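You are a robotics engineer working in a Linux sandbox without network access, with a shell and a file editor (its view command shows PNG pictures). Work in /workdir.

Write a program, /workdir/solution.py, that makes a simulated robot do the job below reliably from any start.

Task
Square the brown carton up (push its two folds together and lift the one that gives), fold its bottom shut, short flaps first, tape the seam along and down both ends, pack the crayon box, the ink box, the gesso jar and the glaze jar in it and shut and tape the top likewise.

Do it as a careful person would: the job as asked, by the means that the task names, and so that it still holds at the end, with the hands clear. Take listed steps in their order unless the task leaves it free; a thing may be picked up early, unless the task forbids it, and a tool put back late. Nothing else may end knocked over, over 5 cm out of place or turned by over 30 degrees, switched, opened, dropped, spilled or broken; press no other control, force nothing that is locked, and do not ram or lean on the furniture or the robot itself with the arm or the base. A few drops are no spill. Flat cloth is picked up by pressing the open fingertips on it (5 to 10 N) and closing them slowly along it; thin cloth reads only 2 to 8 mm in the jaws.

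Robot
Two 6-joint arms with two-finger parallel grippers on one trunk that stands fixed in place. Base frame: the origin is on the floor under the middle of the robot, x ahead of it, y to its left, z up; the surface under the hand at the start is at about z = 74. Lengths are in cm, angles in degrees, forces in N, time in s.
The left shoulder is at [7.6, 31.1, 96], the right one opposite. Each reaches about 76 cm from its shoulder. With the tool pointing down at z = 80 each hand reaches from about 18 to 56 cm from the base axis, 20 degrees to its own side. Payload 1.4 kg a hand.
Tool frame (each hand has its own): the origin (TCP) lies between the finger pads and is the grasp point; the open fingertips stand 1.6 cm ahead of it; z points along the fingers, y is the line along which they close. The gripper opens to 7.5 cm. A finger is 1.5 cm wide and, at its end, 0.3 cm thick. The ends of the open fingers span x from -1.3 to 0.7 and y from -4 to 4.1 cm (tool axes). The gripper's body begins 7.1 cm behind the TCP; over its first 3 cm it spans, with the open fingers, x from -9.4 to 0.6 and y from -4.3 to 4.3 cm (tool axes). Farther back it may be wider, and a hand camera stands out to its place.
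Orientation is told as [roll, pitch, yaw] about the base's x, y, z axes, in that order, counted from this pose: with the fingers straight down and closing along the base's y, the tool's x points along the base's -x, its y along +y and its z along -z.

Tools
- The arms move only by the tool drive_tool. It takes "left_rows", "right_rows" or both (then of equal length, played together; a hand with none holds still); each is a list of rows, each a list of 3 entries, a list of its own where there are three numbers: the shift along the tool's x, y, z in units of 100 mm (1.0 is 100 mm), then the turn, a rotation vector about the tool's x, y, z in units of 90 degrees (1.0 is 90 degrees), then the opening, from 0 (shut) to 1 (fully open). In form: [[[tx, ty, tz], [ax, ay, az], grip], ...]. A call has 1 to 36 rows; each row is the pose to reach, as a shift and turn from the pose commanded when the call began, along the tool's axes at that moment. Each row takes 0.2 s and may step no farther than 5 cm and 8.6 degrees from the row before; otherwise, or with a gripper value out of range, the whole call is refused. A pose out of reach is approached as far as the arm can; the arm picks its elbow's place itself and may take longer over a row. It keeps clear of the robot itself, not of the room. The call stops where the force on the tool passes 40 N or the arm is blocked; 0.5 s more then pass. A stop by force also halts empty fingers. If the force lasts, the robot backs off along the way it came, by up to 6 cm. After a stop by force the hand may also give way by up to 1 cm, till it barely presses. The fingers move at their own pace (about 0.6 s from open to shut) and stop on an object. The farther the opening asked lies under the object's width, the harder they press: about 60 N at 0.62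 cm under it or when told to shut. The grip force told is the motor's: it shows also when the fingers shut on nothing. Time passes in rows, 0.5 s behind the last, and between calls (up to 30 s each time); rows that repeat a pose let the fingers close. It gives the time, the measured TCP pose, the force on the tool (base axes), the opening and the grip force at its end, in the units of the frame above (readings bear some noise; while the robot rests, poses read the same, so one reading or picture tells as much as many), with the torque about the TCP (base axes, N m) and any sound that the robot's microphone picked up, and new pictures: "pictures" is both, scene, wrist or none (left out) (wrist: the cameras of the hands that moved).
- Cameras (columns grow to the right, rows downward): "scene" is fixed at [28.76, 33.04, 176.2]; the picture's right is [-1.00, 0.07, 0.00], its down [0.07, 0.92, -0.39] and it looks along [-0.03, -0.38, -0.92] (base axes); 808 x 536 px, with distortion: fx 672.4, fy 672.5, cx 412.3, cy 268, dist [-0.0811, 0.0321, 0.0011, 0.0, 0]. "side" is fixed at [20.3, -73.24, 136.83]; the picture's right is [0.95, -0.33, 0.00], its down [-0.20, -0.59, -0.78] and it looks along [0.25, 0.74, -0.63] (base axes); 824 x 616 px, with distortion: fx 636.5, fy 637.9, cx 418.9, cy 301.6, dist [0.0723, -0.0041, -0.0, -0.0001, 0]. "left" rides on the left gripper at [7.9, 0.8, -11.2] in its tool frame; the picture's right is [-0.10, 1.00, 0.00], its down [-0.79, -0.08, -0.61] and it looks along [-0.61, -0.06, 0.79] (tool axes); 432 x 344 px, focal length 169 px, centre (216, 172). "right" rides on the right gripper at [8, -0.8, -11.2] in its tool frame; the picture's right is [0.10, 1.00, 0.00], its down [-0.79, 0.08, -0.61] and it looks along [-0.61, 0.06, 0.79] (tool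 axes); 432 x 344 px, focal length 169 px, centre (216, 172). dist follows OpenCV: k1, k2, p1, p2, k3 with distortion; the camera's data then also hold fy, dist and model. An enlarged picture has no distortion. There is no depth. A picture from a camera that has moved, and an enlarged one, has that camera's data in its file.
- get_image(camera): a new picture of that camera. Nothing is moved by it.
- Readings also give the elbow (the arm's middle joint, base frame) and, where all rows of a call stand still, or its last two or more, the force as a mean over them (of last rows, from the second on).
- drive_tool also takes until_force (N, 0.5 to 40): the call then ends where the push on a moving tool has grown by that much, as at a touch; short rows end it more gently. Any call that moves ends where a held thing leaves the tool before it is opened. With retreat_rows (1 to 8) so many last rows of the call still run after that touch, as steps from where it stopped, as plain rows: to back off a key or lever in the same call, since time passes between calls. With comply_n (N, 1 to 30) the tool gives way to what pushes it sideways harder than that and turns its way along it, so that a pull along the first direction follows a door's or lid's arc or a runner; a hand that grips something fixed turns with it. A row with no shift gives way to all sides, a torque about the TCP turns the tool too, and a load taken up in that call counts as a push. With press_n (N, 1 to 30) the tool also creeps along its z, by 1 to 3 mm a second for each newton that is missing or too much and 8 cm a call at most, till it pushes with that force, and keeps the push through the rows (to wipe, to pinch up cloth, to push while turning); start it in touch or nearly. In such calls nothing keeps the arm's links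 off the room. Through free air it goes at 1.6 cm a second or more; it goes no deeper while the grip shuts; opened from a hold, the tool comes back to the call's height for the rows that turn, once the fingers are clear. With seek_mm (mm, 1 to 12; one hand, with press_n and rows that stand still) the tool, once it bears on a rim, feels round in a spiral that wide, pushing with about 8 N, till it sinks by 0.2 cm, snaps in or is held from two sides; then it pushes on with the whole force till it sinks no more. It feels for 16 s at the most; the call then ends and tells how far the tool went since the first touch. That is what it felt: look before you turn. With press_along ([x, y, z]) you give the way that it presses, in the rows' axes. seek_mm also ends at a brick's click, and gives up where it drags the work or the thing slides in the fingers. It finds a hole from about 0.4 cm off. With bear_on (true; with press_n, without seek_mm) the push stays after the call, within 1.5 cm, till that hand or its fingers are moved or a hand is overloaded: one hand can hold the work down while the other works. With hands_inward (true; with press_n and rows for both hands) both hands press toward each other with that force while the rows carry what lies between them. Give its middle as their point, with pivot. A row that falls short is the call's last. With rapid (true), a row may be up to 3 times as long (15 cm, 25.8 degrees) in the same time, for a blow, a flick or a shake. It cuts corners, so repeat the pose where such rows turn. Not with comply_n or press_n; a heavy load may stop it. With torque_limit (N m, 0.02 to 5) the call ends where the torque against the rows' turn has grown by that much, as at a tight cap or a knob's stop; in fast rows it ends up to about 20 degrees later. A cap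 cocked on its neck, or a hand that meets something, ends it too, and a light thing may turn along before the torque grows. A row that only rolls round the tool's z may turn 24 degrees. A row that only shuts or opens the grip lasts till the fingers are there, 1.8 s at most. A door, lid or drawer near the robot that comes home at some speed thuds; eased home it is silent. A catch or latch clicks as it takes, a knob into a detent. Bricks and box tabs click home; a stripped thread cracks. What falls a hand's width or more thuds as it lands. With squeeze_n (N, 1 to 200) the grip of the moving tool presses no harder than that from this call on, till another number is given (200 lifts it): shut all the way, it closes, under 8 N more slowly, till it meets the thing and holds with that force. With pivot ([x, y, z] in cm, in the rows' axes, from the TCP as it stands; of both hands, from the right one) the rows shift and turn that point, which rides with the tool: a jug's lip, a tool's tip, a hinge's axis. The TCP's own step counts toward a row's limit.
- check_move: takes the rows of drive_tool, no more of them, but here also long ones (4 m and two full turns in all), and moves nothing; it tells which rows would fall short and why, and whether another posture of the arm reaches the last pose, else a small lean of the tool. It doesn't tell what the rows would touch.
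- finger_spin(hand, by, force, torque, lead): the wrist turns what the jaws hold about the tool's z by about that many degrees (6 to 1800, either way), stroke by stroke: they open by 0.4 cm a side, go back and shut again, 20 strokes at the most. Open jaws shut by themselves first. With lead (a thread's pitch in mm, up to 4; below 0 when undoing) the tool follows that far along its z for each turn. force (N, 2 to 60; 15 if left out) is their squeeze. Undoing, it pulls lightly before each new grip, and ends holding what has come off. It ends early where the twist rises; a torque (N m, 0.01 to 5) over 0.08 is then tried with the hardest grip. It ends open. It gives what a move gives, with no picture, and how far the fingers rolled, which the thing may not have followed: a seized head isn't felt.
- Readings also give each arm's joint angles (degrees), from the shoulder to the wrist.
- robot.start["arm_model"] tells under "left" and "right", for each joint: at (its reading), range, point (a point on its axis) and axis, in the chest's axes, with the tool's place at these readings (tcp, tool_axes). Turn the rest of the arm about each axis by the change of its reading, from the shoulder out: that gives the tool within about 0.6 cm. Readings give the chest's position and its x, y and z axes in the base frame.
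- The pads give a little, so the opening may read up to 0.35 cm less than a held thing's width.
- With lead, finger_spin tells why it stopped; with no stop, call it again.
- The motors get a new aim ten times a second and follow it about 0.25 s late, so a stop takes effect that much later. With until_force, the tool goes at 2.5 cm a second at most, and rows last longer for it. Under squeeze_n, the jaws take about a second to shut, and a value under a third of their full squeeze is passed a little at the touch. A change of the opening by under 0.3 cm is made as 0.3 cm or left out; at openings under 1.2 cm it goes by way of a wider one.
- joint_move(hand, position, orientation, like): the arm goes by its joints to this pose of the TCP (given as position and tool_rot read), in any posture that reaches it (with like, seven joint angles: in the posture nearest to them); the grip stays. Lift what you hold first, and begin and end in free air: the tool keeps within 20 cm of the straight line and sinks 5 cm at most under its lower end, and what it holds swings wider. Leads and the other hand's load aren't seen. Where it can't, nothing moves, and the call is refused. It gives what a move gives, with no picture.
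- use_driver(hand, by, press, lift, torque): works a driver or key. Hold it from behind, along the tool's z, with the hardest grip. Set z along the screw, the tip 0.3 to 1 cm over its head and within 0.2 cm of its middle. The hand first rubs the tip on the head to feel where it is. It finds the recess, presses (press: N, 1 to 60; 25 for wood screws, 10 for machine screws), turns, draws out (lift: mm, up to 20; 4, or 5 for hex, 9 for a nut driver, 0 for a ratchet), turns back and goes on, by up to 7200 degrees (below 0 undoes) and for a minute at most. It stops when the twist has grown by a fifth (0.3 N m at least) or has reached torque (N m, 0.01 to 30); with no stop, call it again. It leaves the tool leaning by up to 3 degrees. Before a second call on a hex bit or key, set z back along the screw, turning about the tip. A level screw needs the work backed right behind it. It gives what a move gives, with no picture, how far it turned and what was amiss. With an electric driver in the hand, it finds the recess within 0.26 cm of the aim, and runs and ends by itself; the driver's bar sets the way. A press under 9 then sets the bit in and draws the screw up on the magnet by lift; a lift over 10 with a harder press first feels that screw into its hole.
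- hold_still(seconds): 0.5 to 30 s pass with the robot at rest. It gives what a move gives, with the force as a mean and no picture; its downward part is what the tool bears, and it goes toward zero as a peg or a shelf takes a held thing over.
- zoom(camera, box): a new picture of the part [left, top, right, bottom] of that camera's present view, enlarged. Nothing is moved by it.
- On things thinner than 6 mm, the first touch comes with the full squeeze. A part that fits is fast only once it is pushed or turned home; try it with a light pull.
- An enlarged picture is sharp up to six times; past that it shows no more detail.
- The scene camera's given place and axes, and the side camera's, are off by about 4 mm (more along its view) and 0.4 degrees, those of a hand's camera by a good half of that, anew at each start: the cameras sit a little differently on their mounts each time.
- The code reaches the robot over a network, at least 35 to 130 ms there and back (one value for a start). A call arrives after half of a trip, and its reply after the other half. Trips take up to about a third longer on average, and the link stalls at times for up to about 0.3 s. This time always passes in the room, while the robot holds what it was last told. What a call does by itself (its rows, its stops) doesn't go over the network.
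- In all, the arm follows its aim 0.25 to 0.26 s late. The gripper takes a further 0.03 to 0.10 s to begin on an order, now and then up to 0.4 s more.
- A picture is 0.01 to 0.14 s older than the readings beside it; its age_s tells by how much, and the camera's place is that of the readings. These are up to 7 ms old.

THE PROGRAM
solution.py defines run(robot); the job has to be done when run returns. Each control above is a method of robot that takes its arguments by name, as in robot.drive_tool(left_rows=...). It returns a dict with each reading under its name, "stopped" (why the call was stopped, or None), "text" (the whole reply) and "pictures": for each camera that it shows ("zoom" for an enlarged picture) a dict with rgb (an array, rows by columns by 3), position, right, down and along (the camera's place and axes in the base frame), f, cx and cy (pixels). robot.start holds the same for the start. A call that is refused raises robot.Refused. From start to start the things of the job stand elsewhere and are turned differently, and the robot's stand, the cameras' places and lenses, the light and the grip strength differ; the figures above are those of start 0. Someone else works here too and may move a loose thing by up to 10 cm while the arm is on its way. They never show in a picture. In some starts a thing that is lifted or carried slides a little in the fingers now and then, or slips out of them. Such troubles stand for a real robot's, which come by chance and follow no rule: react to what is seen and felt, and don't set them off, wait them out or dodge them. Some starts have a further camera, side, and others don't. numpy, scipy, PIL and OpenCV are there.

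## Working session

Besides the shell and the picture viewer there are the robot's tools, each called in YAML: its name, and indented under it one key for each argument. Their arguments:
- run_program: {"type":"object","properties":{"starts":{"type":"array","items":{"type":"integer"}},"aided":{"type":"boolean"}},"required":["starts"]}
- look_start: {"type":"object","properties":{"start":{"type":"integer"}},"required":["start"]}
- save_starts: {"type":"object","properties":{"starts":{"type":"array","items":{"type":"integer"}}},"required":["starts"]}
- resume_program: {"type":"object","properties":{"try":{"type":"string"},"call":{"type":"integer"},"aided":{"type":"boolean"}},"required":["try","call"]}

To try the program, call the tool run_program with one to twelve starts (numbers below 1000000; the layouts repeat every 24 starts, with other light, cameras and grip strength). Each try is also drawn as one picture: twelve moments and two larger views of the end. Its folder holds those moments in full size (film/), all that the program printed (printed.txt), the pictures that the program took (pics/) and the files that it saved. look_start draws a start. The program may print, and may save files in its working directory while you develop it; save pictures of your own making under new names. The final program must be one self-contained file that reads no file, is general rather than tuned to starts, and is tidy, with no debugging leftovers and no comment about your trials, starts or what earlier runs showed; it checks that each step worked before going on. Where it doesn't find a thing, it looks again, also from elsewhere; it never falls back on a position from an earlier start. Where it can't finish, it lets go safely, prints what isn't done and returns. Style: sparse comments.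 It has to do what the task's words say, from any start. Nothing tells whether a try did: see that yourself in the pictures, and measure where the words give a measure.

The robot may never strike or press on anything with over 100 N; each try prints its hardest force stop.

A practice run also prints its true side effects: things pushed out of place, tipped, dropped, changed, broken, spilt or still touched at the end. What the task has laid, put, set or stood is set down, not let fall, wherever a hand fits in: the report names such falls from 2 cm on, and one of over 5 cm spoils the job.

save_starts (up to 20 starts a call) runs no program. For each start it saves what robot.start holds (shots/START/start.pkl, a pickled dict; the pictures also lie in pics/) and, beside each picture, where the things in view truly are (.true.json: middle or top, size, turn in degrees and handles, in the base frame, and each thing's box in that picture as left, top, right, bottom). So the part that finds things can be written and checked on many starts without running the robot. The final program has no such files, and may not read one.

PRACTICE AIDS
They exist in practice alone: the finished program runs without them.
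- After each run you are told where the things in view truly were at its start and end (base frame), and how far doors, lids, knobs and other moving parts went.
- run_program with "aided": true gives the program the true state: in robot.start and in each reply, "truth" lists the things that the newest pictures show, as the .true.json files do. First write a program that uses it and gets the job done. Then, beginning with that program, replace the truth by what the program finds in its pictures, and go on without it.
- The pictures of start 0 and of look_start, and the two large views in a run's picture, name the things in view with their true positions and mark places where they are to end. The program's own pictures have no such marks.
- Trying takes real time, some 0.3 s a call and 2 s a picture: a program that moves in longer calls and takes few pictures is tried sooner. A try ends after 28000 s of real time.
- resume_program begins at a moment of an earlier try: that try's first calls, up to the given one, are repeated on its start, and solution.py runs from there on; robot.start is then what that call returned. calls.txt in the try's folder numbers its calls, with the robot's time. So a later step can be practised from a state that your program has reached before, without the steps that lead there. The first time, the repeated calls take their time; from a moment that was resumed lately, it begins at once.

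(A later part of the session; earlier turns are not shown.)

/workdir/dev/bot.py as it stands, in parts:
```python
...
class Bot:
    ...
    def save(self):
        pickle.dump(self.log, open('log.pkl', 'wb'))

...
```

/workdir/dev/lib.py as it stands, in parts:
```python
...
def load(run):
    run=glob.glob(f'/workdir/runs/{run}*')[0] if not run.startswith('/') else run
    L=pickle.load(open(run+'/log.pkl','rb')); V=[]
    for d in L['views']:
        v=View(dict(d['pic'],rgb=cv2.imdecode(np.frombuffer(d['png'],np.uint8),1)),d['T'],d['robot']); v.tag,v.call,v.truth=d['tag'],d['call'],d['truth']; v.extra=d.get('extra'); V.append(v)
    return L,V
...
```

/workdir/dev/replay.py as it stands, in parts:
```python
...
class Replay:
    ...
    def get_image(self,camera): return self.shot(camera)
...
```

View /workdir/tmp/ov.png

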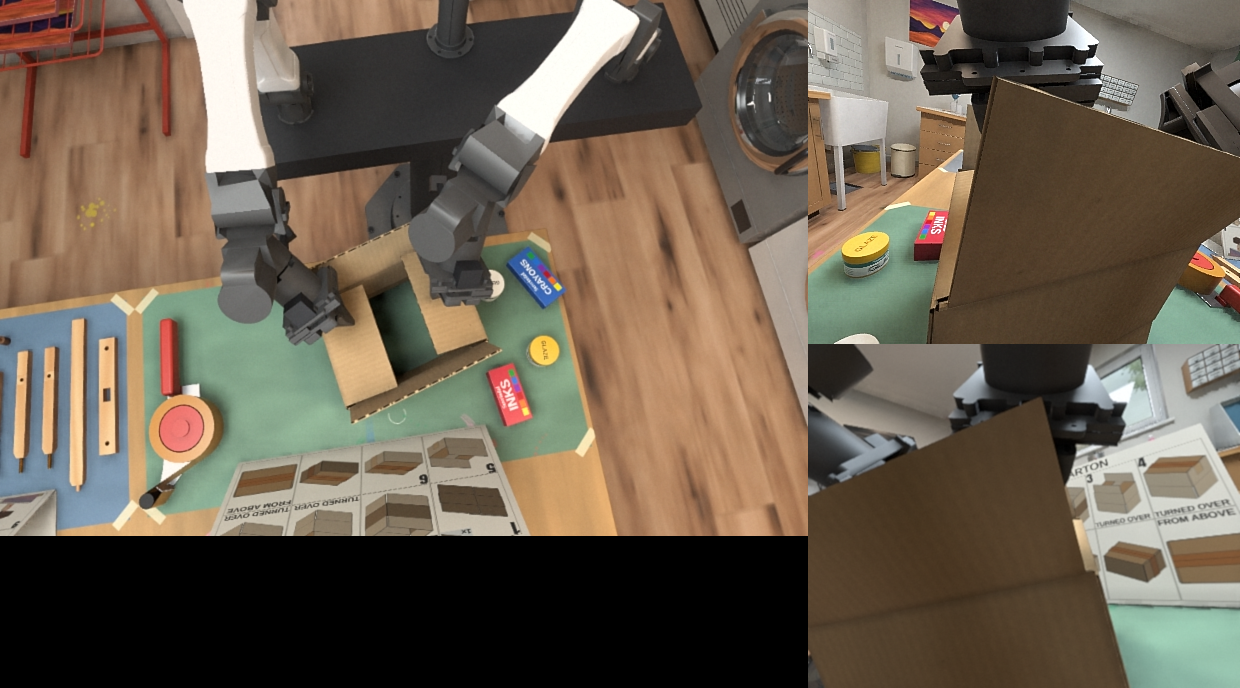

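```bash
cd /workdir; cat > solution.py <<'EOF'
import pickle, numpy as np
from PIL import Image
def run(robot):
    s=robot.start
    print(s['text'][:900])
    out={'start':{k:v for k,v in s.items()}}
    for cam in ('scene','left','right','side'):
        try:
            r=robot.get_image(camera=cam)
            out[cam]=r
            Image.fromarray(np.uint8(r['pictures'][cam]['rgb'])).save(f'probe_{cam}.png')
        except Exception as e: print(cam,e)
    pickle.dump(out,open('probe.pkl','wb'))
EOF
cat dev/tail.py
```

```text
# ================= development harness =================
import pickle, base64, zlib, time as _time, traceback
np.set_printoptions(suppress=True, precision=2, linewidth=200, legacy='1.25')


class Recorder:
    def __init__(self, robot, base):
        self.robot, self.count, self.Refused, self.start = robot, base, robot.Refused, robot.start
        self.truth, self.log, self.views, self.marks, self.notes = {}, [], [], {}, []
        self.time = 0
        self.take(robot.start, 'start', {})

    def take(self, r, name, kw):
        for t in r.get('truth', []):
            self.truth[t['name'].replace('brown carton ', '')] = dict(t, call=self.count)
        self.time = r.get('time', self.time)
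        self.log.append(dict({k: v for k, v in r.items() if k not in ('pictures', 'truth')}, call=self.count, name=name))

    def __getattr__(self, name):
        def call(**kw):
            r = getattr(self.robot, name)(**kw)
            self.count += 1
            self.take(r, name, kw)
            if r.get('stopped'):
                say('STOP', r['stopped'][:140])
            if 'thud' in str(r.get('heard', '')):
                say('THUD', name)
            return r
        return call


def keep(view, tag, extra=None):
    pic = {k: v for k, v in view.picture.items() if k != 'rgb'}
    REC.views.append(dict(pic=pic, png=cv2.imencode('.jpg', view.rgb, [1, 97])[1].tobytes(), T=view.T, robot=view.robot, tag=tag, call=REC.count, truth=dict(REC.truth), extra=extra))


def say(*a):
    REC.notes.append(' '.join(map(str, [f'#{REC.count} t{REC.time:.0f}', *[('%.2f' % x if isinstance(x, float) else x) for x in a]])))


def freeze(o, memo):
    if isinstance(o, Recorder): return ('$robot',)
    if isinstance(o, View): return ('$view', {k: v for k, v in o.picture.items() if k != 'rgb'}, o.rgb.shape)
    if isinstance(o, (Bench, Rig, Arm, Thing)):
        if id(o) in memo: return ('$ref', memo[id(o)])
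        memo[id(o)] = len(memo)
        return ('$obj', type(o).__name__, memo[id(o)], {k: freeze(v, memo) for k, v in o.__dict__.items() if k not in ('solids', 'play')})
    if isinstance(o, dict): return {k: freeze(v, memo) for k, v in o.items() if k not in ('pictures', 'truth')}
    if isinstance(o, list) or isinstance(o, tuple) and any(isinstance(v, Thing) for v in o): return [freeze(v, memo) for v in o]
    return o


def thaw(o, memo, fresh):
    if isinstance(o, tuple) and o and isinstance(o[0], str) and o[0][0] == '$':
        if o[0] == '$robot': return REC
        if o[0] == '$view': return View(dict(o[1], rgb=np.zeros(o[2], np.uint8)))
        if o[0] == '$ref': return memo[o[1]]
        cls = Job if o[1] == 'Job' else type(fresh[o[3]['name']]) if 'name' in o[3] else globals()[o[1]]
        obj = memo[o[2]] = cls.__new__(cls)
        if 'name' in o[3]: obj.__dict__.update(fresh[o[3]['name']].__dict__)
        obj.__dict__.update({k: thaw(v, memo, fresh) for k, v in o[3].items() if not ('name' in o[3] and k in ('steps',))})
        return obj
    if isinstance(o, dict): return {k: thaw(v, memo, fresh) for k, v in o.items()}
    if isinstance(o, list): return [thaw(v, memo, fresh) for v in o]
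    return o


def true_state(thing):
    T = REC.truth
    if thing.name == 'carton':
        out = []
        if 'left wall' in T and 'right wall' in T:
            a, b = (np.array(T[n]['centre']) for n in ('left wall', 'right wall'))
            out += ['true', (a + b) / 2, 'axis', np.array(T['left wall']['axis']), 'age', REC.count - min(T['left wall']['call'], T['right wall']['call'])]
        if 'left wall' in T: out += ['corner', T['left wall']['now']]
        if 'brown carton' in T: out += ['yaw', T['brown carton']['yaw'], 'tilt', T['brown carton']['tilt']]
        out += [{n.replace(' flap', ''): int(t['now']) for n, t in T.items() if 'flap' in n and abs(t['now']) > 3}]
        return out
    t = T.get({'tape gun': 'red tape gun'}.get(thing.name, thing.name))
    if not t: return []
    if thing.name == 'tape gun': return ['handle', at(thing.frame(), HANDLE)[:2], 'true', np.array(t['handles'][0]), t['yaw'], t.get('tilt')]
    return ['true', np.array(t['centre']), t['yaw'], t.get('tilt')]


def instrument():
    fit, see, view, inspect = Thing.fit, Bench.see, Rig.view, Bench.inspect

    def fit2(self, *a, **k):
        x, q = fit(self, *a, **k); self.last_quality = q
        if q < FOUND: say('  poor fit', self.name, x, q)
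        return x, q

    def see2(self, thing, *a, **k):
        views = see(self, thing, *a, **k)
        say('  see', thing.name, thing.x, 'q', float(thing.last_quality), len(views), *true_state(thing))
        REC.marks.setdefault('seen', []).append((REC.count, thing.name, thing.x.copy(), getattr(thing, 'lying', None), np.array(getattr(thing, 'lower', 0)), [v.call for v in views if hasattr(v, 'call')]))
        return views

    def view2(self, camera, *a, **k):
        v = view(self, camera, *a, **k); v.call = REC.count
        if REC.keeping: keep(v, camera)
        return v
    Thing.fit, Bench.see, Rig.view = fit2, see2, view2
    globals()['note'] = lambda *a: say('   .', *[{k: np.round(v, 2) for k, v in x.items()} if isinstance(x, dict) else x for x in a])
    globals()['print'] = lambda *a: say('PRINT', *a)


def run(robot):
    global REC
    import builtins
    REC = Recorder(robot, BASE)
    instrument()
    if STATE:
        fresh = [Carton(), tape_gun()[0], Leaflet(), *[w[0] for w in goods()]]
        job = thaw(pickle.loads(zlib.decompress(base64.b64decode(STATE))), {}, {t.name: t for t in fresh})
        job.__dict__.setdefault('held', {}); job.rig.__dict__.setdefault('aims', {}); job.rig.__dict__.setdefault('weight', dict.fromkeys(SIGN, (ZERO, ZERO)))
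    else:
        job = Job(REC)
    t0 = _time.time()
    try:
        for k in range(FIRST, min(LAST + 1, len(STEPS))):
            REC.marks[k] = (REC.count, zlib.compress(pickle.dumps(freeze(job, {}))))
            REC.keeping = k > 0
            say('==', k, STEPS[k][0])
            STEPS[k][1](job)
            if k == 0: say('table', job.table, 'front', job.front, 'leaflet', job.leaflet.x, *[(t.name[:4], t.x[:3].round(1).tolist()) for t in [job.carton, job.gun] + job.loose])
        REC.marks[k + 1] = (REC.count, zlib.compress(pickle.dumps(freeze(job, {}))))
        if 'extra' in globals(): extra(job)
        builtins.print('ok', REC.count, int(REC.time), int(_time.time() - t0))
    except Exception as e:
        say(traceback.format_exc()[-900:]); builtins.print('FAILED', k, repr(e))
    finally:
        pickle.dump(dict(log=REC.log, views=REC.views, marks=REC.marks), open('log.pkl', 'wb'))
        open('notes.txt', 'w').write('\n'.join(REC.notes) + '\n')
```

resume_program:
  try: "094_start619"
  call: 414
  aided: true

```text
start 619: the program ran to its end; ended at 966 s after 4 calls; force stops 1, the hardest at 45 N; side effects: none; picture: runs/097_start619/film.png
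truly, at the start (base frame, cm): brown carton middle [42.1, -18.9, 74.2], turned -69.0 degrees; crayon box middle [40.7, 8.4, 75.2], turned -151.0 degrees; brown carton inside top [37.9, -20.6, 82.3], turned -69.0 degrees; ink box middle [60.3, -0.8, 75.8], turned -171.0 degrees; gesso jar middle [41.1, -0.5, 76.0], turned -92.0 degrees; glaze jar middle [54.1, 6.4, 76.0], turned -4.0 degrees; brown carton left bottom flap middle [32.8, -19.3, 74.8], turned to 0.0 degrees (shut 90.0, open 0.0); brown carton front bottom flap middle [33.6, -22.3, 74.2], turned to 0.0 degrees (shut 90.0, open 0.0); brown carton left wall middle [41.0, -16.1, 74.8], turned to 2.0 degrees (shut 90.0, open 0.0); brown carton back bottom flap middle [39.3, -37.2, 75.1], turned to 0.0 degrees (shut 90.0, open 0.0); brown carton back wall middle [47.9, -33.9, 75.1], turned to 178.0 degrees (shut 90.0, open 0.0); brown carton right bottom flap middle [40.8, -39.8, 74.5], turned to -0.0 degrees (shut 90.0, open 0.0); brown carton left top flap middle [49.1, -13.0, 74.8], turned to 0.0 degrees (shut 90.0, open 0.0); brown carton front top flap middle [50.6, -15.6, 74.2], turned to 0.0 degrees (shut 90.0, open 0.0); brown carton right wall middle [49.0, -36.7, 74.5], turned to 2.0 degrees (shut 90.0, open 0.0); brown carton back top flap middle [56.4, -30.5, 75.1], turned to 0.0 degrees (shut 90.0, open 0.0)
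truly, at the end (base frame, cm): brown carton middle [49.7, -22.0, 79.2], turned -81.0 degrees; crayon box middle [44.1, -18.0, 75.9], turned -87.0 degrees; brown carton inside top [41.6, -23.2, 74.8], turned -81.0 degrees; ink box middle [38.2, -18.1, 76.5], turned -78.0 degrees; gesso jar middle [45.7, -26.2, 76.7], turned -165.0 degrees; glaze jar middle [39.8, -30.3, 76.7], turned -86.0 degrees; brown carton right top flap middle [43.3, -34.4, 88.0], turned to -1.4 degrees (shut 90.0, open 0.0); brown carton left top flap middle [39.9, -12.0, 88.0], turned to -1.5 degrees (shut 90.0, open 0.0); brown carton right wall middle [43.3, -34.3, 79.2], turned to 89.8 degrees (shut 90.0, open 0.0); brown carton left wall middle [39.9, -12.2, 79.2], turned to 89.8 degrees (shut 90.0, open 0.0); brown carton back top flap middle [33.7, -24.4, 88.4], turned to 3.2 degrees (shut 90.0, open 0.0); brown carton front top flap middle [49.9, -21.9, 88.4], turned to -2.9 degrees (shut 90.0, open 0.0); brown carton right bottom flap middle [42.7, -30.2, 74.5], turned to 89.7 degrees (shut 90.0, open 0.0); brown carton left bottom flap middle [40.5, -16.2, 74.5], turned to 89.7 degrees (shut 90.0, open 0.0); red tape gun middle [49.1, -53.7, 76.9], turned 31.0 degrees; brown carton back wall middle [33.5, -24.5, 79.2], turned to 90.2 degrees (shut 90.0, open 0.0)
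truly, parts that move: brown carton left bottom flap turns from 90 (shut) to 0 (open) degrees: 0 at the start, 0 to 111.5 on the way, 89.7 at the end; brown carton front bottom flap turns from 90 (shut) to 0 (open) degrees: 0 at the start, -16.2 to 90.3 on the way, 90 at the end; brown carton left wall turns from 90 (shut) to 0 (open) degrees: 2 at the start, 2 to 89.9 on the way, 89.8 at the end; brown carton back bottom flap turns from 90 (shut) to 0 (open) degrees: 0 at the start, -16.5 to 90.3 on the way, 90 at the end; brown carton back wall turns from 90 (shut) to 0 (open) degrees: 178 at the start, 90.1 to 178 on the way, 90.2 at the end; brown carton right bottom flap turns from 90 (shut) to 0 (open) degrees: -0 at the start, -0 to 122.6 on the way, 89.7 at the end; brown carton left top flap turns from 90 (shut) to 0 (open) degrees: 0 at the start, -1.6 to 1 on the way, -1.5 at the end; brown carton front top flap turns from 90 (shut) to 0 (open) degrees: 0 at the start, -9.3 to 0 on the way, -2.9 at the end
1.23 times; it has an f, cx and cy of its own
```

```bash
cd /workdir; grep -n "class Carton" -A95 src/e_things.py; sed -n 200,260p src/g_fold.py; grep -n "def recover" -A28 src/*.py
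```

```text
96:class Carton(Thing):
97-    """Its state goes on with the corner's angle (90 is square) and how far each upper flap is folded in.
98-
99-    While it lies on its side, the flaps that point away from the robot count as the upper ones.
100-    """
101-
102-    def __init__(self):
103-        super().__init__('carton', [], 'card', 1.0, 3)
104-        self.x = np.array([0, 0, 0, 0, 2.0, 0, 0, 0, 0])
105-        self.lying, self.lower = True, np.zeros(4)
106-        self.steps = [1, 1, 3, 0, 4, 0, 0, 0, 0]
107-
108-    def frame(self, x=None):
109-        """About its middle: y along it, z through it toward the upper flaps."""
110-        x = self.x if x is None else x
111-        if self.lying:
112-            return super().frame(x) @ pose((BOARD + WIDTH / 2 * sin(x[4])) * EZ, rot(EY, 90))
113-        return super().frame(x) @ pose((HEIGHT / 2 + max(BOARD, FLAP * cos(self.lower[FAR]))) * EZ)
114-
115-    def rim(self, spot=()):
116-        return self.frame(np.r_[spot, self.x[len(spot):]]) @ pose(HEIGHT / 2 * EZ)
117-
118-    def parts(self, x=None):
119-        x = self.x if x is None else x
120-        across = np.array([-sin(x[4]), -cos(x[4]), 0]) * WIDTH
121-        T, start, parts = self.frame(x), (LENGTH * EY - across) / 2, []
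122-        for side, size, up, down in zip((-LENGTH * EY, across, LENGTH * EY, -across), (LENGTH, WIDTH) * 2, x[5:], self.lower):
123-            wall = T @ pose(start, np.column_stack([unit(side), -EZ, np.cross(EZ, unit(side))]))
124-            hinge = HEIGHT / 2 - (BOARD if size == WIDTH else 0)
125-            parts += [(WALLS[size], wall), (FLAPS[size], wall @ pose([0, hinge, 0], rot(EX, -down))),
126-                      (FLAPS[size], wall @ pose([size, -hinge, 0], rot(EZ, 180) @ rot(EX, -up)))]
127-            start = start + side
128-        return parts
129-
130-    def bent(self, flaps, angle):
131-        """Its shape with some upper flaps at another angle."""
132-        x = self.x.copy()
133-        x[[5 + flap for flap in flaps]] = angle
134-        return self.shape(x)
135-
136-    def scan(self, views, flaps, angles):
137-        """Sets these upper flaps to whichever of the angles suits the pictures best."""
138-        self.x[[5 + flap for flap in flaps]] = max(angles, key=lambda angle: self.bent(flaps, angle).explains(views))
139-
140-    def tip_over(self):
141-        if self.lying:
142-            self.x[4:], self.lower = [180 - self.x[4], *self.lower], self.x[5:].copy()
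143-        self.lying = not self.lying

    def fold_long_flap(self, flap, pick_goal=None):
        """Bends a long flap in over the short ones; if told so, then draws the carton by it to pick_goal(tilt)."""
        rig, carton = self.rig, self.carton
        self.make_room(self.folding_room(self.neighbours(carton)), FOLDING, -0.2)
        first, tilt = carton.x[5 + flap], lambda: self.flap_tilt(carton.rim(), flap, self.neighbours(carton), first)[1]
        pinch = lambda angle, out=0.0: {'left': self.flap_pinch(carton.rim(), flap, chosen, angle, out)}
        bending = lambda angle: {'left': self.push('left', pinch(angle)['left'], -3 * EZ, TIP)}
        holder = lambda back: {'right': carton.rim() @ tool([2.3, 0, -1.2], 0, 28, point=TIP + [0.6, 0, back])}
        holding = max(carton.x[5 + FAR], carton.x[5 + NEAR]) < 25
        rig.grip = {'left': 0.5, 'right': 1.0}
        self.hover(carton, lambda: {'left': self.flap_pinch(carton.rim(), flap, tilt(), first, 6), **(holder(11.5) if holding else {})})
        chosen = tilt()
        goal = pick_goal(chosen) if pick_goal else None
        note('tilt', chosen, goal)
        rig.glide(pinch(first), cm=1.5)
        if not 0.05 < rig.jaws('left', 0.0, squeeze_n=40) < 0.9:
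            raise Trouble('the fingers missed the flap')
        if holding:
            rig.glide(holder(6), cm=2)
            rig.glide(holder(0), cm=0.7)
            rig.glide(*map(bending, np.linspace(first, 47, 8)), cm=0.7)
            rig.glide(holder(13), cm=2)
        rig.glide(*map(bending, np.linspace(47 if holding else first, 78, 8)), cm=0.7)
        rig.wait(CREASE)
        rig.glide(*map(pinch, np.linspace(78, 42, 6)), cm=0.8)
        carton.x[5 + flap] = 42
        if goal is not None:
            stations, start = [], carton.x[:3].copy()
            for s in np.linspace(0, 1, 9):
                carton.x[:3] = start + s * (goal - start)
                stations.append(pinch(42))
            rig.glide(*stations, cm=1.2, deg=3, rest=1)
        rig.jaws('left', 0.3)
        rig.glide(pinch(42, 6), cm=1.5)
src/h_hold.py:90:    def recover(self):
src/h_hold.py-91-        """Frees both hands, backs them away from what they may touch, and finds what they had."""
src/h_hold.py-92-        for side, (thing, grip) in list(self.held.items()):
src/h_hold.py-93-            if not self.holds(side):
src/h_hold.py-94-                thing.x[:2], self.astray = (self.rig.stop[side] @ inv(grip))[:2, 3], thing
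src/h_hold.py-95-                self.unload(side)
src/h_hold.py-96-        self.withdraw()
src/h_hold.py-97-        for side, (thing, _) in list(self.held.items()):
src/h_hold.py-98-            self.set_down(side)
src/h_hold.py-99-            self.astray = thing
src/h_hold.py-100-        thing, self.astray = self.astray, None
src/h_hold.py-101-        if thing:
src/h_hold.py-102-            self.find_fallen(thing)
src/h_hold.py-103-
src/h_hold.py-104-    def find_fallen(self, thing):
src/h_hold.py-105-        self.rig.wait(2)
src/h_hold.py-106-        for swerve in (0, 40, -30):
src/h_hold.py-107-            views = self.look_round(np.r_[thing.x[:2], self.table], 32, swerve)
src/h_hold.py-108-            self.carton.x = self.carton.fit(views, 6, 9)[0]
src/h_hold.py-109-            fits = []
src/h_hold.py-110-            for way in ways_of(thing):
src/h_hold.py-111-                way.x = thing.x.copy()
src/h_hold.py-112-                way.x, quality = self.fit(way, views, *((18, 180) if thing is self.gun else (14, 90)))
src/h_hold.py-113-                fits.append((quality, way))
src/h_hold.py-114-            quality, found = max(fits, key=lambda entry: entry[0])
src/h_hold.py-115-            note('fallen', [(way.x, q) for q, way in fits])
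src/h_hold.py-116-            if quality > FOUND * (1.1 if thing is self.gun else 1.5):
src/h_hold.py-117-                return vars(thing).update(vars(found))
src/h_hold.py-118-            if thing in self.loose and self.inside(thing):
```

```bash
cd /workdir; grep -n "class Thing" -A75 src/e_things.py; ls -d runs/*/log.pkl | wc -l; sed -n '120,135p' runs/095_start619/notes.txt | cut -c1-260
```

```text
5:class Thing:
6-    """Something that rests on the table. Its state `x` begins with x, y, yaw and the table's height.
7-
8-    `width` is what the jaws read on it, `balls` cover it, and `weight` is a force with the point where it acts.
9-    """
10-
11-    def __init__(self, name, solids, colour, top, spin, width=0.0, balls=None, weight=(1.0, ZERO), rest=np.eye(4)):
12-        self.name, self.solids, self.colour, self.top, self.spin = name, solids, colour, top, spin
13-        self.width, self.balls, self.weight, self.rest = width, balls, weight, rest
14-        self.length = max((np.ptp(solid.edges[:, 0]) for solid in solids), default=0)
15-        self.x = np.zeros(4)
16-        self.steps = [1, 1, spin, 0]
17-
18-    def frame(self, x=None):
19-        x = self.x if x is None else x
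20-        return level([x[0], x[1], x[3]], x[2])
21-
22-    def parts(self, x=None):
23-        return [(solid, self.frame(x) @ self.rest) for solid in self.solids]
24-
25-    def shape(self, x=None, screens=()):
26-        return Shape(self.parts(x), screens)
27-
28-    def fit(self, views, reach, turn, screens=(), steps=None, taken=()):
29-        """The state near the known one that suits the pictures best, and how well it does."""
30-        build = lambda x: self.shape(x, screens)
31-        views = clearest(build(self.x), views, 5)
32-        x = sweep(build, self.x, views[:3], reach, turn if self.spin else 0, self.spin or 1, taken)
33-        x = refine(build, x, views, steps or self.steps)
34-        edge, colour, sight = build(x).quality(views)
35-        return x, edge * (sight > 0.25) + 0.25 * min(colour, 0)
36-
37-
38-def box(name, size, colour):
39-    """The ways in which a box can rest: flat, and on its side."""
40-    ways = []
41-    for half in np.array([size, np.take(size, [0, 2, 1])]) / 2:
42-        balls = beads(half * [-0.6, 0, 1], half * [0.6, 0, 1], half[1:].max(), 3)
43-        ways.append(Thing(name, [slab(half * [-1, -1, 0], half * [1, 1, 2], colour, 0.5)], colour, 2 * half[2], 10, 2 * half[1], balls))
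44-    return ways
45-
46-
47-def jar(name, colour):
48-    """The ways in which a jar can rest: upright, and on its side."""
49-    return [Thing(name, [drum((0, 0), 2.5, 0, 4, colour, 0.5)], colour, 4.0, 0, 5.0, np.array([(0, 0, 2, 2.7)])),
50-            Thing(name, [drum((0, 0), 2.5, -2, 2, None, 0.5)], colour, 5.0, 10, 4.0, np.array([(0, 0, 2.5, 2.7)]),
51-                  rest=pose(2.5 * EZ, rot(EX, 90)))]
52-
53-
54-class Leaflet(Thing):
55-    def __init__(self):
56-        super().__init__('leaflet', [slab((0, -21, -0.3), (30.2, 21, 0), None, 1.5)], None, 26.2, 3)
57-
58-    def frame(self, x=None):
59-        return super().frame(x) @ pose(R=rot(EY, -60))
60-
61-
62-# The tape gun as it lies, from under the middle of its roll; x runs from the handle toward the roller.
63-HANDLE, ROLLER, ROLLER_RADIUS = np.array([-12.6, -2.6, 2.8]), np.array([10.55, -6.0, 2.8]), 1.15
64-
65-
66-def tape_gun():
67-    """The ways in which the gun can rest: on its plate, overturned, and on the rim of its roll."""
68-    solids = [slab(HANDLE - [6.4, 0.98, 1.55], HANDLE + [6.4, 0.98, 1.7], 'red', 0.7), drum((0, 0), 5.35, 0.4, 5.2, 'tape', 0.7),
69-              drum((0, 0), 3.77, 0.3, 5.3, 'red', 0.7), drum(ROLLER[:2], ROLLER_RADIUS, 0.35, 5.25, 'dark', 0.5)]
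70-    balls = np.array([(x, -2.6, 2.8, 2.0) for x in (-17.4, -14.6, -11.6, -8.6, -5.6)]
71-                     + [(3 * cos(a), 3 * sin(a), 2.8, 2.9) for a in range(0, 360, 52)]
72-                     + [(*p, z, 1.5) for p in ((6.4, -4.1), (6.4, -1.6), (10.3, -5.6)) for z in (1.3, 4.2)] + [(9.4, -3.4, 1.1, 1.1)])
73-    plate = Solid([(-7.75, -4.1), (10.3, -6.3), (10.9, -5.7), (2.8, 1.35), (-7.75, 1.35)], 0, 0.25, None, 0.7)
74-    ways = [([], 2.0, np.eye(4)), ([plate], 2.0, pose(5.75 * EZ, rot(EY, -4) @ rot(EX, 180))),
75-            ([plate], 5.2, pose([0, -2.8, 5.35], rot(EY, -21) @ rot(EX, -90)))]
76-    return [Thing('tape gun', solids + more, 'red', 5.3, 4, width, carried(rest, balls), (4.8, at(rest, [-2.6, -1.1, 2.8])), rest)
77-            for more, width, rest in ways]
78-
79-
80-def goods():
212
#390 t944    . down (11.8, 0.2) [-0.07 -0.09 -0.08] 0.11 4.87
#391 t946    . down (8, 0.4) [-0.06  0.08 -0.08] 0.10 4.87
#392 t948    . down (4.5, 1) [ 0.03 -0.01 -0.08] 0.05 4.87
#393 t950    . down (2, 1) [-0.07  0.05 -0.11] 0.12 4.87
#394 t952    . down (0.2, 1) [-0.02 -0.03 -0.04] 0.04 4.87
#400 t970   poor fit glaze jar [ 34.55 -16.05 112.5   74.55] 0.00
#400 t970    . inside glaze jar 0.88 15.50
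#400 t970 == 14 fold the short top flaps
#405 t979   see carton [ 41.4  -23.15   9.7   74.05  90.2    0.     0.     0.     0.  ] q 0.43 3 true [ 41.95 -23.1   79.2 ] axis [ 0.  0. -1.] age 0 corner 89.70 yaw -80.00 tilt 90 {'left bottom': 89, 'front bottom': 90, 'back bottom': 90, 'right bottom': 89}
#405 t979    . stances (22, 17, -0.5) (22, 17, -0.5)
#413 t1006   see carton [ 41.5  -23.25   9.1   74.05  89.8    0.    74.     0.    70.  ] q 0.40 3 true [ 41.95 -23.05  79.2 ] axis [ 0.  0. -1.] age 0 corner 89.70 yaw -80.00 tilt 90 {'left bottom': 89, 'front bottom': 90, 'back bottom': 90, 'right bottom': 89
```

```bash
cd /workdir; cat > tmp/an130.py <<'EOF'
import pickle,glob,numpy as np
for f in sorted(glob.glob('runs/0[5-9]*/log.pkl')):
    try: L=pickle.load(open(f,'rb'))
    except Exception as e: continue
    out=[]
    for step,kind in ((3,'bottom'),(9,None),(10,None),(11,None),(12,None),(13,None),(14,'top')):
        if step not in L['marks']: continue
        c=L['marks'][step][0]
        vs=[v for v in L['views'] if v['call']>c and v['truth']]
        if not vs: continue
        T=vs[min(2,len(vs)-1)]['truth']
        fl={n:t for n,t in T.items() if 'flap' in n}
        if not fl: continue
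        if step==3:
            up={n:t for n,t in fl.items() if t['centre'][2]>90}
        else:
            up={n:t for n,t in fl.items() if abs(t['now'])<50}
        lo=sorted([(t['centre'][0],t['now']) for n,t in up.items() if n.startswith(('front','back'))])
        out.append(f"{step}:"+','.join('%.1f'%a for _,a in lo)+(' c%.0f'%T['left wall']['now'] if step==3 and 'left wall' in T else ''))
    if out: print(f.split('/')[1][:14],' | '.join(out))
EOF
python3 tmp/an130.py | tail -75
```

```text
056_start37 3:0.3,0.1 c94 | 9:0.6,0.6 | 10:0.6,0.5 | 11:0.6,0.5 | 12:0.6,-0.6 | 13:0.6,-0.6 | 14:0.6,-1.5
056_start38 3:0.1,0.0 c92 | 9:0.7,0.8 | 10:0.8,0.7 | 11:0.8,0.7 | 12:0.7,0.5 | 13:0.7,0.5 | 14:0.7,-1.5
056_start39 3:0.1,0.0 c95 | 9:0.5,0.6 | 10:0.6,0.5 | 11:0.6,0.6 | 12:0.6,-0.1 | 13:0.6,-0.1 | 14:0.6,-1.5
056_start40 3:0.0,0.0 c96 | 9:0.2,1.0 | 10:1.0,0.2 | 11:1.0,0.2 | 12:1.0,-1.3 | 13:1.0,-1.3 | 14:1.0,-1.5
056_start41 3:0.4,0.0 c98 | 9:0.3,0.5 | 10:0.5,0.3 | 11:0.5,0.3 | 12:0.5,-1.4 | 13:0.5,-1.3 | 14:0.5,-1.5
056_start43 3:0.0,0.0 c91 | 9:0.6,0.7 | 10:0.7,0.6 | 11:0.7,0.6 | 12:0.7,-0.7 | 13:0.7,-0.7 | 14:0.7,-1.5
056_start44 3:0.2,0.0 c97
056_start45 3:1.0,0.0 c95
056_start46 3:0.1,0.0 c92 | 9:0.4,1.2 | 10:1.1,0.4 | 11:1.3,0.4 | 12:1.3,-1.4 | 13:1.2,-1.4 | 14:1.2,-1.5
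056_start47 3:0.4,0.0 c92 | 9:0.5,0.5 | 10:0.5,0.5 | 11:0.5,0.5 | 12:0.5,-0.3 | 13:0.5,-0.3 | 14:0.5,-1.5
056_start66 3:0.3,0.0 c93 | 9:0.4,0.7 | 10:0.4,0.7 | 11:0.4,0.7 | 12:0.4,0.6 | 13:0.4,0.6 | 14:0.4,1.2
057_start49 3:0.2,0.0 c97 | 9:0.5,0.9 | 10:0.9,0.4 | 11:0.9,-0.3 | 12:0.5,-0.3 | 13:0.5,-0.3 | 14:-0.9,-0.3
057_start50 3:0.0,0.0 c93 | 9:0.4,1.0 | 10:1.0,0.4 | 11:1.0,0.4 | 12:1.0,0.4 | 13:1.0,0.4 | 14:-1.3,0.4
057_start51 3:0.1,0.0 c91 | 9:0.7,0.8 | 10:0.7,0.8 | 11:0.7,0.8 | 12:0.6,0.8 | 13:0.6,0.8 | 14:-0.2,0.8
057_start52 3:0.0,0.0 c94 | 9:0.6,0.7 | 10:0.6,0.7 | 11:0.6,0.6 | 12:0.1,0.6 | 13:0.1,0.6 | 14:-0.5,0.6
057_start53 3:0.1,0.0 c96 | 9:0.3,1.0 | 10:1.0,0.3 | 11:0.9,0.3 | 12:0.9,0.3 | 13:0.9,0.3 | 14:-0.5,0.3
057_start54 3:0.1,0.0 c91 | 9:0.4,0.7 | 10:0.7,0.4 | 11:0.7,0.4 | 12:0.7,0.4 | 13:0.7,0.4 | 14:-0.8,0.4
057_start55 3:0.3,0.0 c91 | 9:0.2,0.8 | 10:0.2,0.7 | 11:0.2,0.7 | 12:0.2,0.7 | 13:0.2,0.7 | 14:-0.8,0.7
057_start57 3:0.8,0.0 c96 | 9:0.5,0.7 | 10:0.7,0.5 | 11:0.7,0.5 | 12:0.7,0.5 | 13:0.7,0.5 | 14:0.2,0.5
057_start58 3:0.1,0.0 c90 | 9:0.3,1.3 | 10:1.2,0.3 | 11:1.2,0.3 | 12:0.2,0.3 | 13:0.2,0.3 | 14:0.0,0.3
057_start59 3:0.1,0.0 c94 | 9:0.3,0.8 | 10:0.8,0.3 | 11:0.8,0.3 | 12:0.8,0.3 | 13:0.8,0.3 | 14:-0.6,0.3
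057_start80 3:0.2,0.0 c99
061_start72 3:0.3,0.0 c97
062_start80 3:0.2,0.0 c94
063_start60 3:0.2,0.0 c92 | 9:-0.0,0.7 | 10:0.0,0.6 | 11:0.0,0.6 | 12:-0.1,0.6 | 13:-0.1,0.6 | 14:-0.7,0.6
063_start61 3:0.9,0.0 c88 | 9:0.4,0.7 | 10:0.4,0.7 | 11:0.4,0.7 | 12:0.4,0.7 | 13:0.4,0.7 | 14:-0.6,0.7
063_start62 3:0.1,0.0 c92 | 9:0.4,1.3 | 10:1.2,0.4 | 11:1.2,0.4 | 12:0.4,0.4 | 13:0.4,0.4 | 14:-0.5,0.4
063_start63 3:0.3,0.0 c90 | 9:0.5,0.9 | 10:0.9,0.5 | 11:0.9,-0.3 | 12:0.4,-0.3 | 13:0.4,-0.3 | 14:-0.5,-0.3
063_start64 3:0.0,0.0 c89 | 9:0.3,1.2 | 10:1.2,0.3 | 11:1.2,-0.8 | 12:0.1,-0.8 | 13:0.1,-0.8 | 14:-0.4,-0.8
063_start65 3:0.2,0.0 c93 | 9:0.5,0.5 | 10:0.5,0.5 | 11:0.5,0.5 | 12:0.5,0.5 | 13:0.5,0.5 | 14:-0.4,0.5
063_start67 3:0.0,0.0 c86 | 9:0.2,1.2 | 10:1.2,0.2 | 11:1.2,0.1 | 12:1.2,0.1 | 13:1.1,0.1 | 14:-0.1,0.1
063_start68 3:0.2,0.0 c91 | 9:0.3,0.4 | 10:0.3,0.4 | 11:0.3,0.4 | 12:0.3,0.4 | 13:0.3,0.4 | 14:-0.9,0.4
063_start69 3:0.7,0.0 c84 | 9:0.0,1.1 | 10:1.1,0.0
063_start70 3:0.1,0.0 c90 | 9:0.5,1.0 | 10:1.0,0.5 | 11:0.9,0.9 | 12:0.9,0.9 | 13:0.9,0.9 | 14:0.9,0.9
063_start71 3:0.1,0.0 c90 | 9:0.4,0.9 | 10:0.4,0.8 | 11:0.4,0.8 | 12:0.3,0.8 | 13:0.3,0.8 | 14:0.2,0.8
063_start90 3:0.3,0.0 c91 | 9:0.2,1.2 | 10:1.2,0.2 | 11:1.2,0.2 | 12:0.9,0.2 | 13:0.9,0.2 | 14:-1.0,0.2
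064_start104 3:0.3,0.0 c91
064_start73 3:0.4,0.0 c89 | 9:0.1,1.2 | 10:1.2,0.1 | 11:1.2,0.5 | 12:1.1,0.5 | 13:1.1,0.5 | 14:-1.5,0.5
064_start74 3:0.1,0.0 c94 | 9:0.4,1.1 | 10:1.1,0.4 | 11:1.1,-0.5 | 12:-0.4,-0.5 | 13:-0.4,-0.5 | 14:-0.5,-0.5
064_start75 3:0.2,0.0 c88 | 9:0.6,1.2 | 10:1.2,0.6 | 11:1.2,0.6 | 12:0.7,0.6 | 13:0.7,0.6 | 14:-0.5,0.6
064_start76 3:0.2,-0.0 c91 | 9:0.5,0.6 | 10:0.5,0.6 | 11:0.5,0.6 | 12:0.2,0.6 | 13:0.2,0.6 | 14:-0.1,0.6
064_start77 3:0.2,0.0 c91 | 9:0.5,0.6 | 10:0.5,0.6 | 11:0.5,0.6 | 12:0.1,0.6 | 13:0.1,0.6 | 14:-0.7,0.6
064_start78 3:0.1,0.0 c90 | 9:0.3,0.7 | 10:0.7,0.3 | 11:0.7,0.3 | 12:0.6,0.3 | 13:0.6,0.3 | 14:-0.4,0.3
064_start79 3:0.2,0.0 c92 | 9:0.2,0.8 | 10:0.2,0.8 | 11:0.2,0.8 | 12:0.0,0.8 | 13:0.0,0.8 | 14:-0.2,0.8
064_start81 3:0.7,0.0 c92 | 9:-0.2,1.1 | 10:1.1,-0.2 | 11:1.1,-0.2 | 12:-0.1,-0.2 | 13:-0.1,-0.2 | 14:-0.1,-0.2
064_start82 3:0.0,0.0 c83 | 9:0.2,1.1 | 10:1.1,0.2 | 11:1.1,0.2 | 12:1.1,0.2 | 13:1.1,0.2 | 14:-0.6,0.2
064_start93 3:0.9,0.0 c90
064_start96 3:0.1,0.0 c99 | 9:0.4,0.6 | 10:0.5,0.4 | 11:0.5,-0.2 | 12:0.1,-0.2 | 13:0.1,-0.2 | 14:0.0,-0.2
068_start104 9:0.8,1.2
069_start100 3:0.0,0.0 c86 | 9:-0.1,1.0 | 10:-0.0,1.0 | 11:-0.0,-0.1 | 12:-0.4,-0.1 | 13:-0.4,-0.1 | 14:-0.6,-0.1
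069_start102 3:0.0,0.0 c90 | 9:0.3,0.8 | 10:0.3,0.8 | 11:0.3,1.5 | 12:0.1,1.5 | 13:0.1,1.5 | 14:-0.3,1.4
069_start106 3:0.0,0.0 c86 | 9:0.4,0.6 | 10:0.4,0.6 | 11:0.4,0.6 | 12:0.4,0.6 | 13:0.4,0.6 | 14:-0.5,0.6
069_start110 3:0.0,0.0 c90
069_start113 3:0.1,0.0 c90 | 9:0.4,0.8 | 10:0.4,0.8 | 11:0.4,0.8 | 12:0.4,0.8 | 13:0.4,0.8 | 14:-0.9,0.8
069_start114 3:0.3,0.0 c91 | 9:0.3,1.0 | 10:0.3,0.9 | 11:0.3,0.9 | 12:0.0,0.9 | 13:0.0,0.9 | 14:-0.3,0.9
069_start115 3:0.0,0.0 c88 | 9:0.2,0.7 | 10:0.2,0.7 | 11:0.2,0.5 | 12:-0.0,0.5 | 13:-0.0,0.5 | 14:-0.3,0.5
069_start117 3:1.0,0.0 c86 | 9:-0.0,0.8 | 10:0.0,0.8 | 11:0.0,-0.1 | 12:0.0,-0.1 | 13:0.0,-0.1 | 14:-1.0,-0.1
069_start118 3:0.1,0.0 c91 | 9:0.6,0.7 | 10:0.6,0.7 | 11:0.6,0.7 | 12:0.6,0.7 | 13:0.6,0.7 | 14:-0.1,0.7
069_start120 3:0.1,0.0 c89 | 9:0.5,0.7 | 10:0.5,0.6 | 11:0.5,0.2 | 12:-0.2,0.2 | 13:-0.2,0.2 | 14:-0.8,0.2
069_start128 3:0.3,0.0 c89 | 9:0.4,0.7 | 10:0.7,0.4 | 11:0.7,0.4 | 12:0.6,0.4 | 13:0.6,0.4 | 14:-0.2,0.4
069_start98 3:0.2,0.0 c90 | 9:0.5,0.8 | 10:0.5,0.8 | 11:0.5,0.2 | 12:0.5,0.2 | 13:0.5,0.2 | 14:-1.2,0.2
075_start504 3:0.1,-0.0 c91
075_start505 3:0.3,0.0 c91
075_start506 3:0.2,0.0 c91
075_start507 3:0.2,0.0 c88
075_start509 3:0.1,0.0 c90
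075_start511 3:0.3,0.0 c87
075_start513 3:0.2,0.0 c88
075_start515 3:0.0,0.0 c93
075_start517 3:0.3,0.0 c90
075_start521 3:0.1,0.0 c88
075_start524 3:0.2,0.0 c87
075_start527 3:0.5,0.0 c90
095_start615 3:0.5,0.0 c86 | 9:0.1,1.0 | 10:0.1,1.0 | 11:0.1,-0.6 | 12:0.1,-0.6 | 13:0.1,-0.6 | 14:-0.1,-0.6
095_start619 3:0.0,0.0 c86 | 9:0.3,0.6 | 10:0.3,0.6 | 11:0.3,-0.1 | 12:0.3,-0.1 | 13:0.3,-0.1 | 14:0.3,-0.1
```

```bash
cd /workdir; cat tmp/an104.py | head -30; cat dev/lib.py | head -30; cat dev/h_rec3.py; grep -n "^LENGTH\|^NEAR\|^SHORT\|FAR" src/e_things.py | head; sed -n 200,240p src/a_geometry.py; cat dev/final.py
```

```text
exec(open('/workdir/dev/lib.py').read())
exec(open('/workdir/dev/tail.py').read().split('def true_state')[0].replace('import pickle','import pickle'))
START=pickle.load(open('/workdir/shots/0/start.pkl','rb'))
class Fake:
    class Refused(Exception): pass
    start=START
def job_at(run,k):
    global REC
    REC=Fake()
    blob=pickle.load(open(glob.glob(f'/workdir/runs/{run}*')[0]+'/log.pkl','rb'))['marks'][k][1]
    fresh = [Carton(), tape_gun()[0], Leaflet(), *[w[0] for w in goods()]]
    return thaw(pickle.loads(zlib.decompress(blob)), {}, {t.name: t for t in fresh})
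if __name__=='__main__':
    j=job_at('064_start104',7)
    c=j.carton
    print(c.x,c.lower,j.leaflet.x,j.gun.x,j.front,[t.x for t in j.loose])
    goals=j.spots(False)
    print(np.array(goals[:24:2]))
    blocks=j.neighbours(c)
    for side in SIGN:
      sign=SIGN[side]; arm=j.rig.arm[side]
      for pitch,lean,swing in product((30,45,15),(40,33,48),(0,0.4)):
        out=[]
        for o,lift in ((4,4),(3,0),(0,0)):
            K=c.frame(); p=np.array([0,sign*(LENGTH/2+BOARD+o),-1.25])
            T=tool(at(K,p)+lift*EZ,c.x[2]*(1-swing),pitch,-sign*lean,sign*12,LEAD[side])
            q=arm.joints(T); balls=arm.balls(q,0)
            out.append('m%.0f(%d) b%.1f'%(arm.margin(q),np.minimum(q-arm.LOW,arm.HIGH-q).argmin(),min(b.gap(balls) for b in blocks))+'[%d]'%np.argmin([b.gap(balls) for b in blocks])+' t%.1f'%min(b.gap(balls[:-5])-1 for b in TRUNK))
        print(side,pitch,lean,swing,*out,sep=' | ')
import glob,os,sys,pickle,time,json
for f in sorted(glob.glob('/workdir/src/*.py')): exec(compile(open(f).read(),f,'exec'))
from PIL import Image, ImageDraw
sys.path.insert(0,'/workdir/tmp')
from mont import mont
np.set_printoptions(suppress=True, precision=2, linewidth=200)
def load(run):
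    run=glob.glob(f'/workdir/runs/{run}*')[0] if not run.startswith('/') else run
    L=pickle.load(open(run+'/log.pkl','rb')); V=[]
    for d in L['views']:
        v=View(dict(d['pic'],rgb=cv2.imdecode(np.frombuffer(d['png'],np.uint8),1)),d['T'],d['robot']); v.tag,v.call,v.truth=d['tag'],d['call'],d['truth']; v.extra=d.get('extra'); V.append(v)
    return L,V
def plan_rgb(v,T,x0,x1,y0,y1,step):
    X,Y=np.meshgrid(np.arange(x0,x1,step),np.arange(y1,y0,-step))
    uv=v.pixels(at(T,np.dstack([X,Y,0*X]))).astype(np.float32)
    return cv2.remap(v.rgb,uv[...,0],uv[...,1],cv2.INTER_CUBIC)
def gridded(img,x0,y1,step,every=2):
    im=Image.fromarray(img); d=ImageDraw.Draw(im,'RGBA')
    for x in range(int(np.ceil(x0/every))*every,int(x0+img.shape[1]*step),every):
        c=(x-x0)/step; d.line([c,0,c,im.height],fill=(255,255,0,70)); d.text((c+2,2),f'{x}',fill=(0,0,255))
    for y in range(int(y1//every)*every,int(y1-img.shape[0]*step),-every):
        r=(y1-y)/step; d.line([0,r,im.width,r],fill=(255,255,0,70)); d.text((2,r),f'{y}',fill=(0,0,255))
    return im
def overlay(v,shapes,margin=25,crop=True,colour=(255,0,255)):
    im=Image.fromarray(v.rgb); U=[v.pixels(s.edges[s.visible(s.edges,v.eye)]) for s in shapes]; A=np.vstack(U)
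    lo=np.maximum(A.min(0)-margin,0) if crop else np.zeros(2); hi=np.minimum(A.max(0)+margin,v.size) if crop else v.size
    if (hi-lo).min()<8: lo,hi=np.zeros(2),v.size
    m=(lo+hi)/2; h=max((hi-lo)[0]/4,(hi-lo)[1]/3); lo=np.round(m-[2*h,1.5*h]); hi=np.round(m+[2*h,1.5*h])
    k=640/(hi-lo)[0]; im=im.crop((*lo,*hi)).resize((640,480),Image.BICUBIC); d=ImageDraw.Draw(im)
    for u in A: c=(u+0.5-lo)*k; d.ellipse([*(c-1.1),*(c+1.1)],fill=colour)
def _go(job):
    rig = job.rig; rig.now = REC.start; rig.sent = {s: rig.reading(s) for s in SIGN}; rig.aims = {}; rig.adrift = set(SIGN)
    rig.grip.update(right=0.0, left=1.0); job.unload('right'); job.gun_home = job.gun.x.copy(); job.gun.x[:2] = GUESS; job.astray = job.gun
    job.insist(job.recover)
    say('TRUE', REC.truth.get('red tape gun'), job.gun.x)
    job.seal()
    job.return_gun()
STEPS[6] = ('recover', _go)
89:LENGTH, WIDTH, HEIGHT, FLAP, BOARD = 22.0, 16.0, 10.1, 8.0, 0.35
90:FAR, RIGHT, NEAR, LEFT = range(4)
91:SHORT, LONG = (LEFT, RIGHT), (NEAR, FAR)
113:        return super().frame(x) @ pose((HEIGHT / 2 + max(BOARD, FLAP * cos(self.lower[FAR]))) * EZ)
        lever = sum(kg * (p - P) * (np.arange(6) < above)[:, None] for kg, p, above in masses)
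        return self.FLEX * 0.0981 * (A[:, 1] * lever[:, 0] - A[:, 0] * lever[:, 1])

    def to_readings(self, T):
        q = self.joints(T)
        return self.links(q - self.offsets - self.sag(q))[2]

    def from_readings(self, T, command=None):
        q = self.ideal_joints(T)
        strain = 0 if command is None else (q - self.ideal_joints(command)) * self.FLEX / self.GIVE
        return self.place(q + self.offsets + self.sag(q + self.offsets) + strain)

    def pushing(self, T, *loads):
        """The aim under which the tool stands at T while it exerts each (force, point of the tool)."""
        q = self.joints(T)
        P, A, U = self.links(q)
        torque = sum((A * np.cross(at(U, point) - P, force)).sum(1) for force, point in loads) / 100
        return self.place(q + (self.GIVE + self.FLEX) * torque) @ inv(self.stand @ U) @ T

    def margin(self, q):
        return min(np.minimum(a - self.LOW, self.HIGH - a).min() for a in (q, q - self.offsets))

    def balls(self, q, grip=0.0, load=None):
        """Hand, load, wrist motor, forearm and, as the last five, the upper arm."""
        P, A, T = self.links(q)
        hand = hand_balls(grip) if load is None else np.vstack([hand_balls(grip), load])
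        motor = beads(P[4] - 5 * self.sign * A[4], P[4] - 7.5 * self.sign * A[4], 3.3, 2)
        return carried(self.stand, np.vstack([carried(T, hand), motor, beads(P[4], P[3], 4.2, 3), beads(P[3], P[2], 4.2, 6)[1:],
                                              beads(P[2], P[1], 4.8, 6)[1:]]))
"""Builds the clean solution.py."""
import glob,re,ast
parts=[open(f).read().strip('\n') for f in sorted(glob.glob('/workdir/src/*.py'))]
src='\n\n\n'.join(parts)+'\n'
src=re.sub(r'(?m)^ *note(\(| = ).*\n','',src)
src=re.sub(r'\n{4,}','\n\n\n',src)
assert 'note' not in src
ast.parse(src)
open('/workdir/solution.py','w').write(src)
print(len(src.splitlines()),'lines; longest',max(map(len,src.splitlines())))
```

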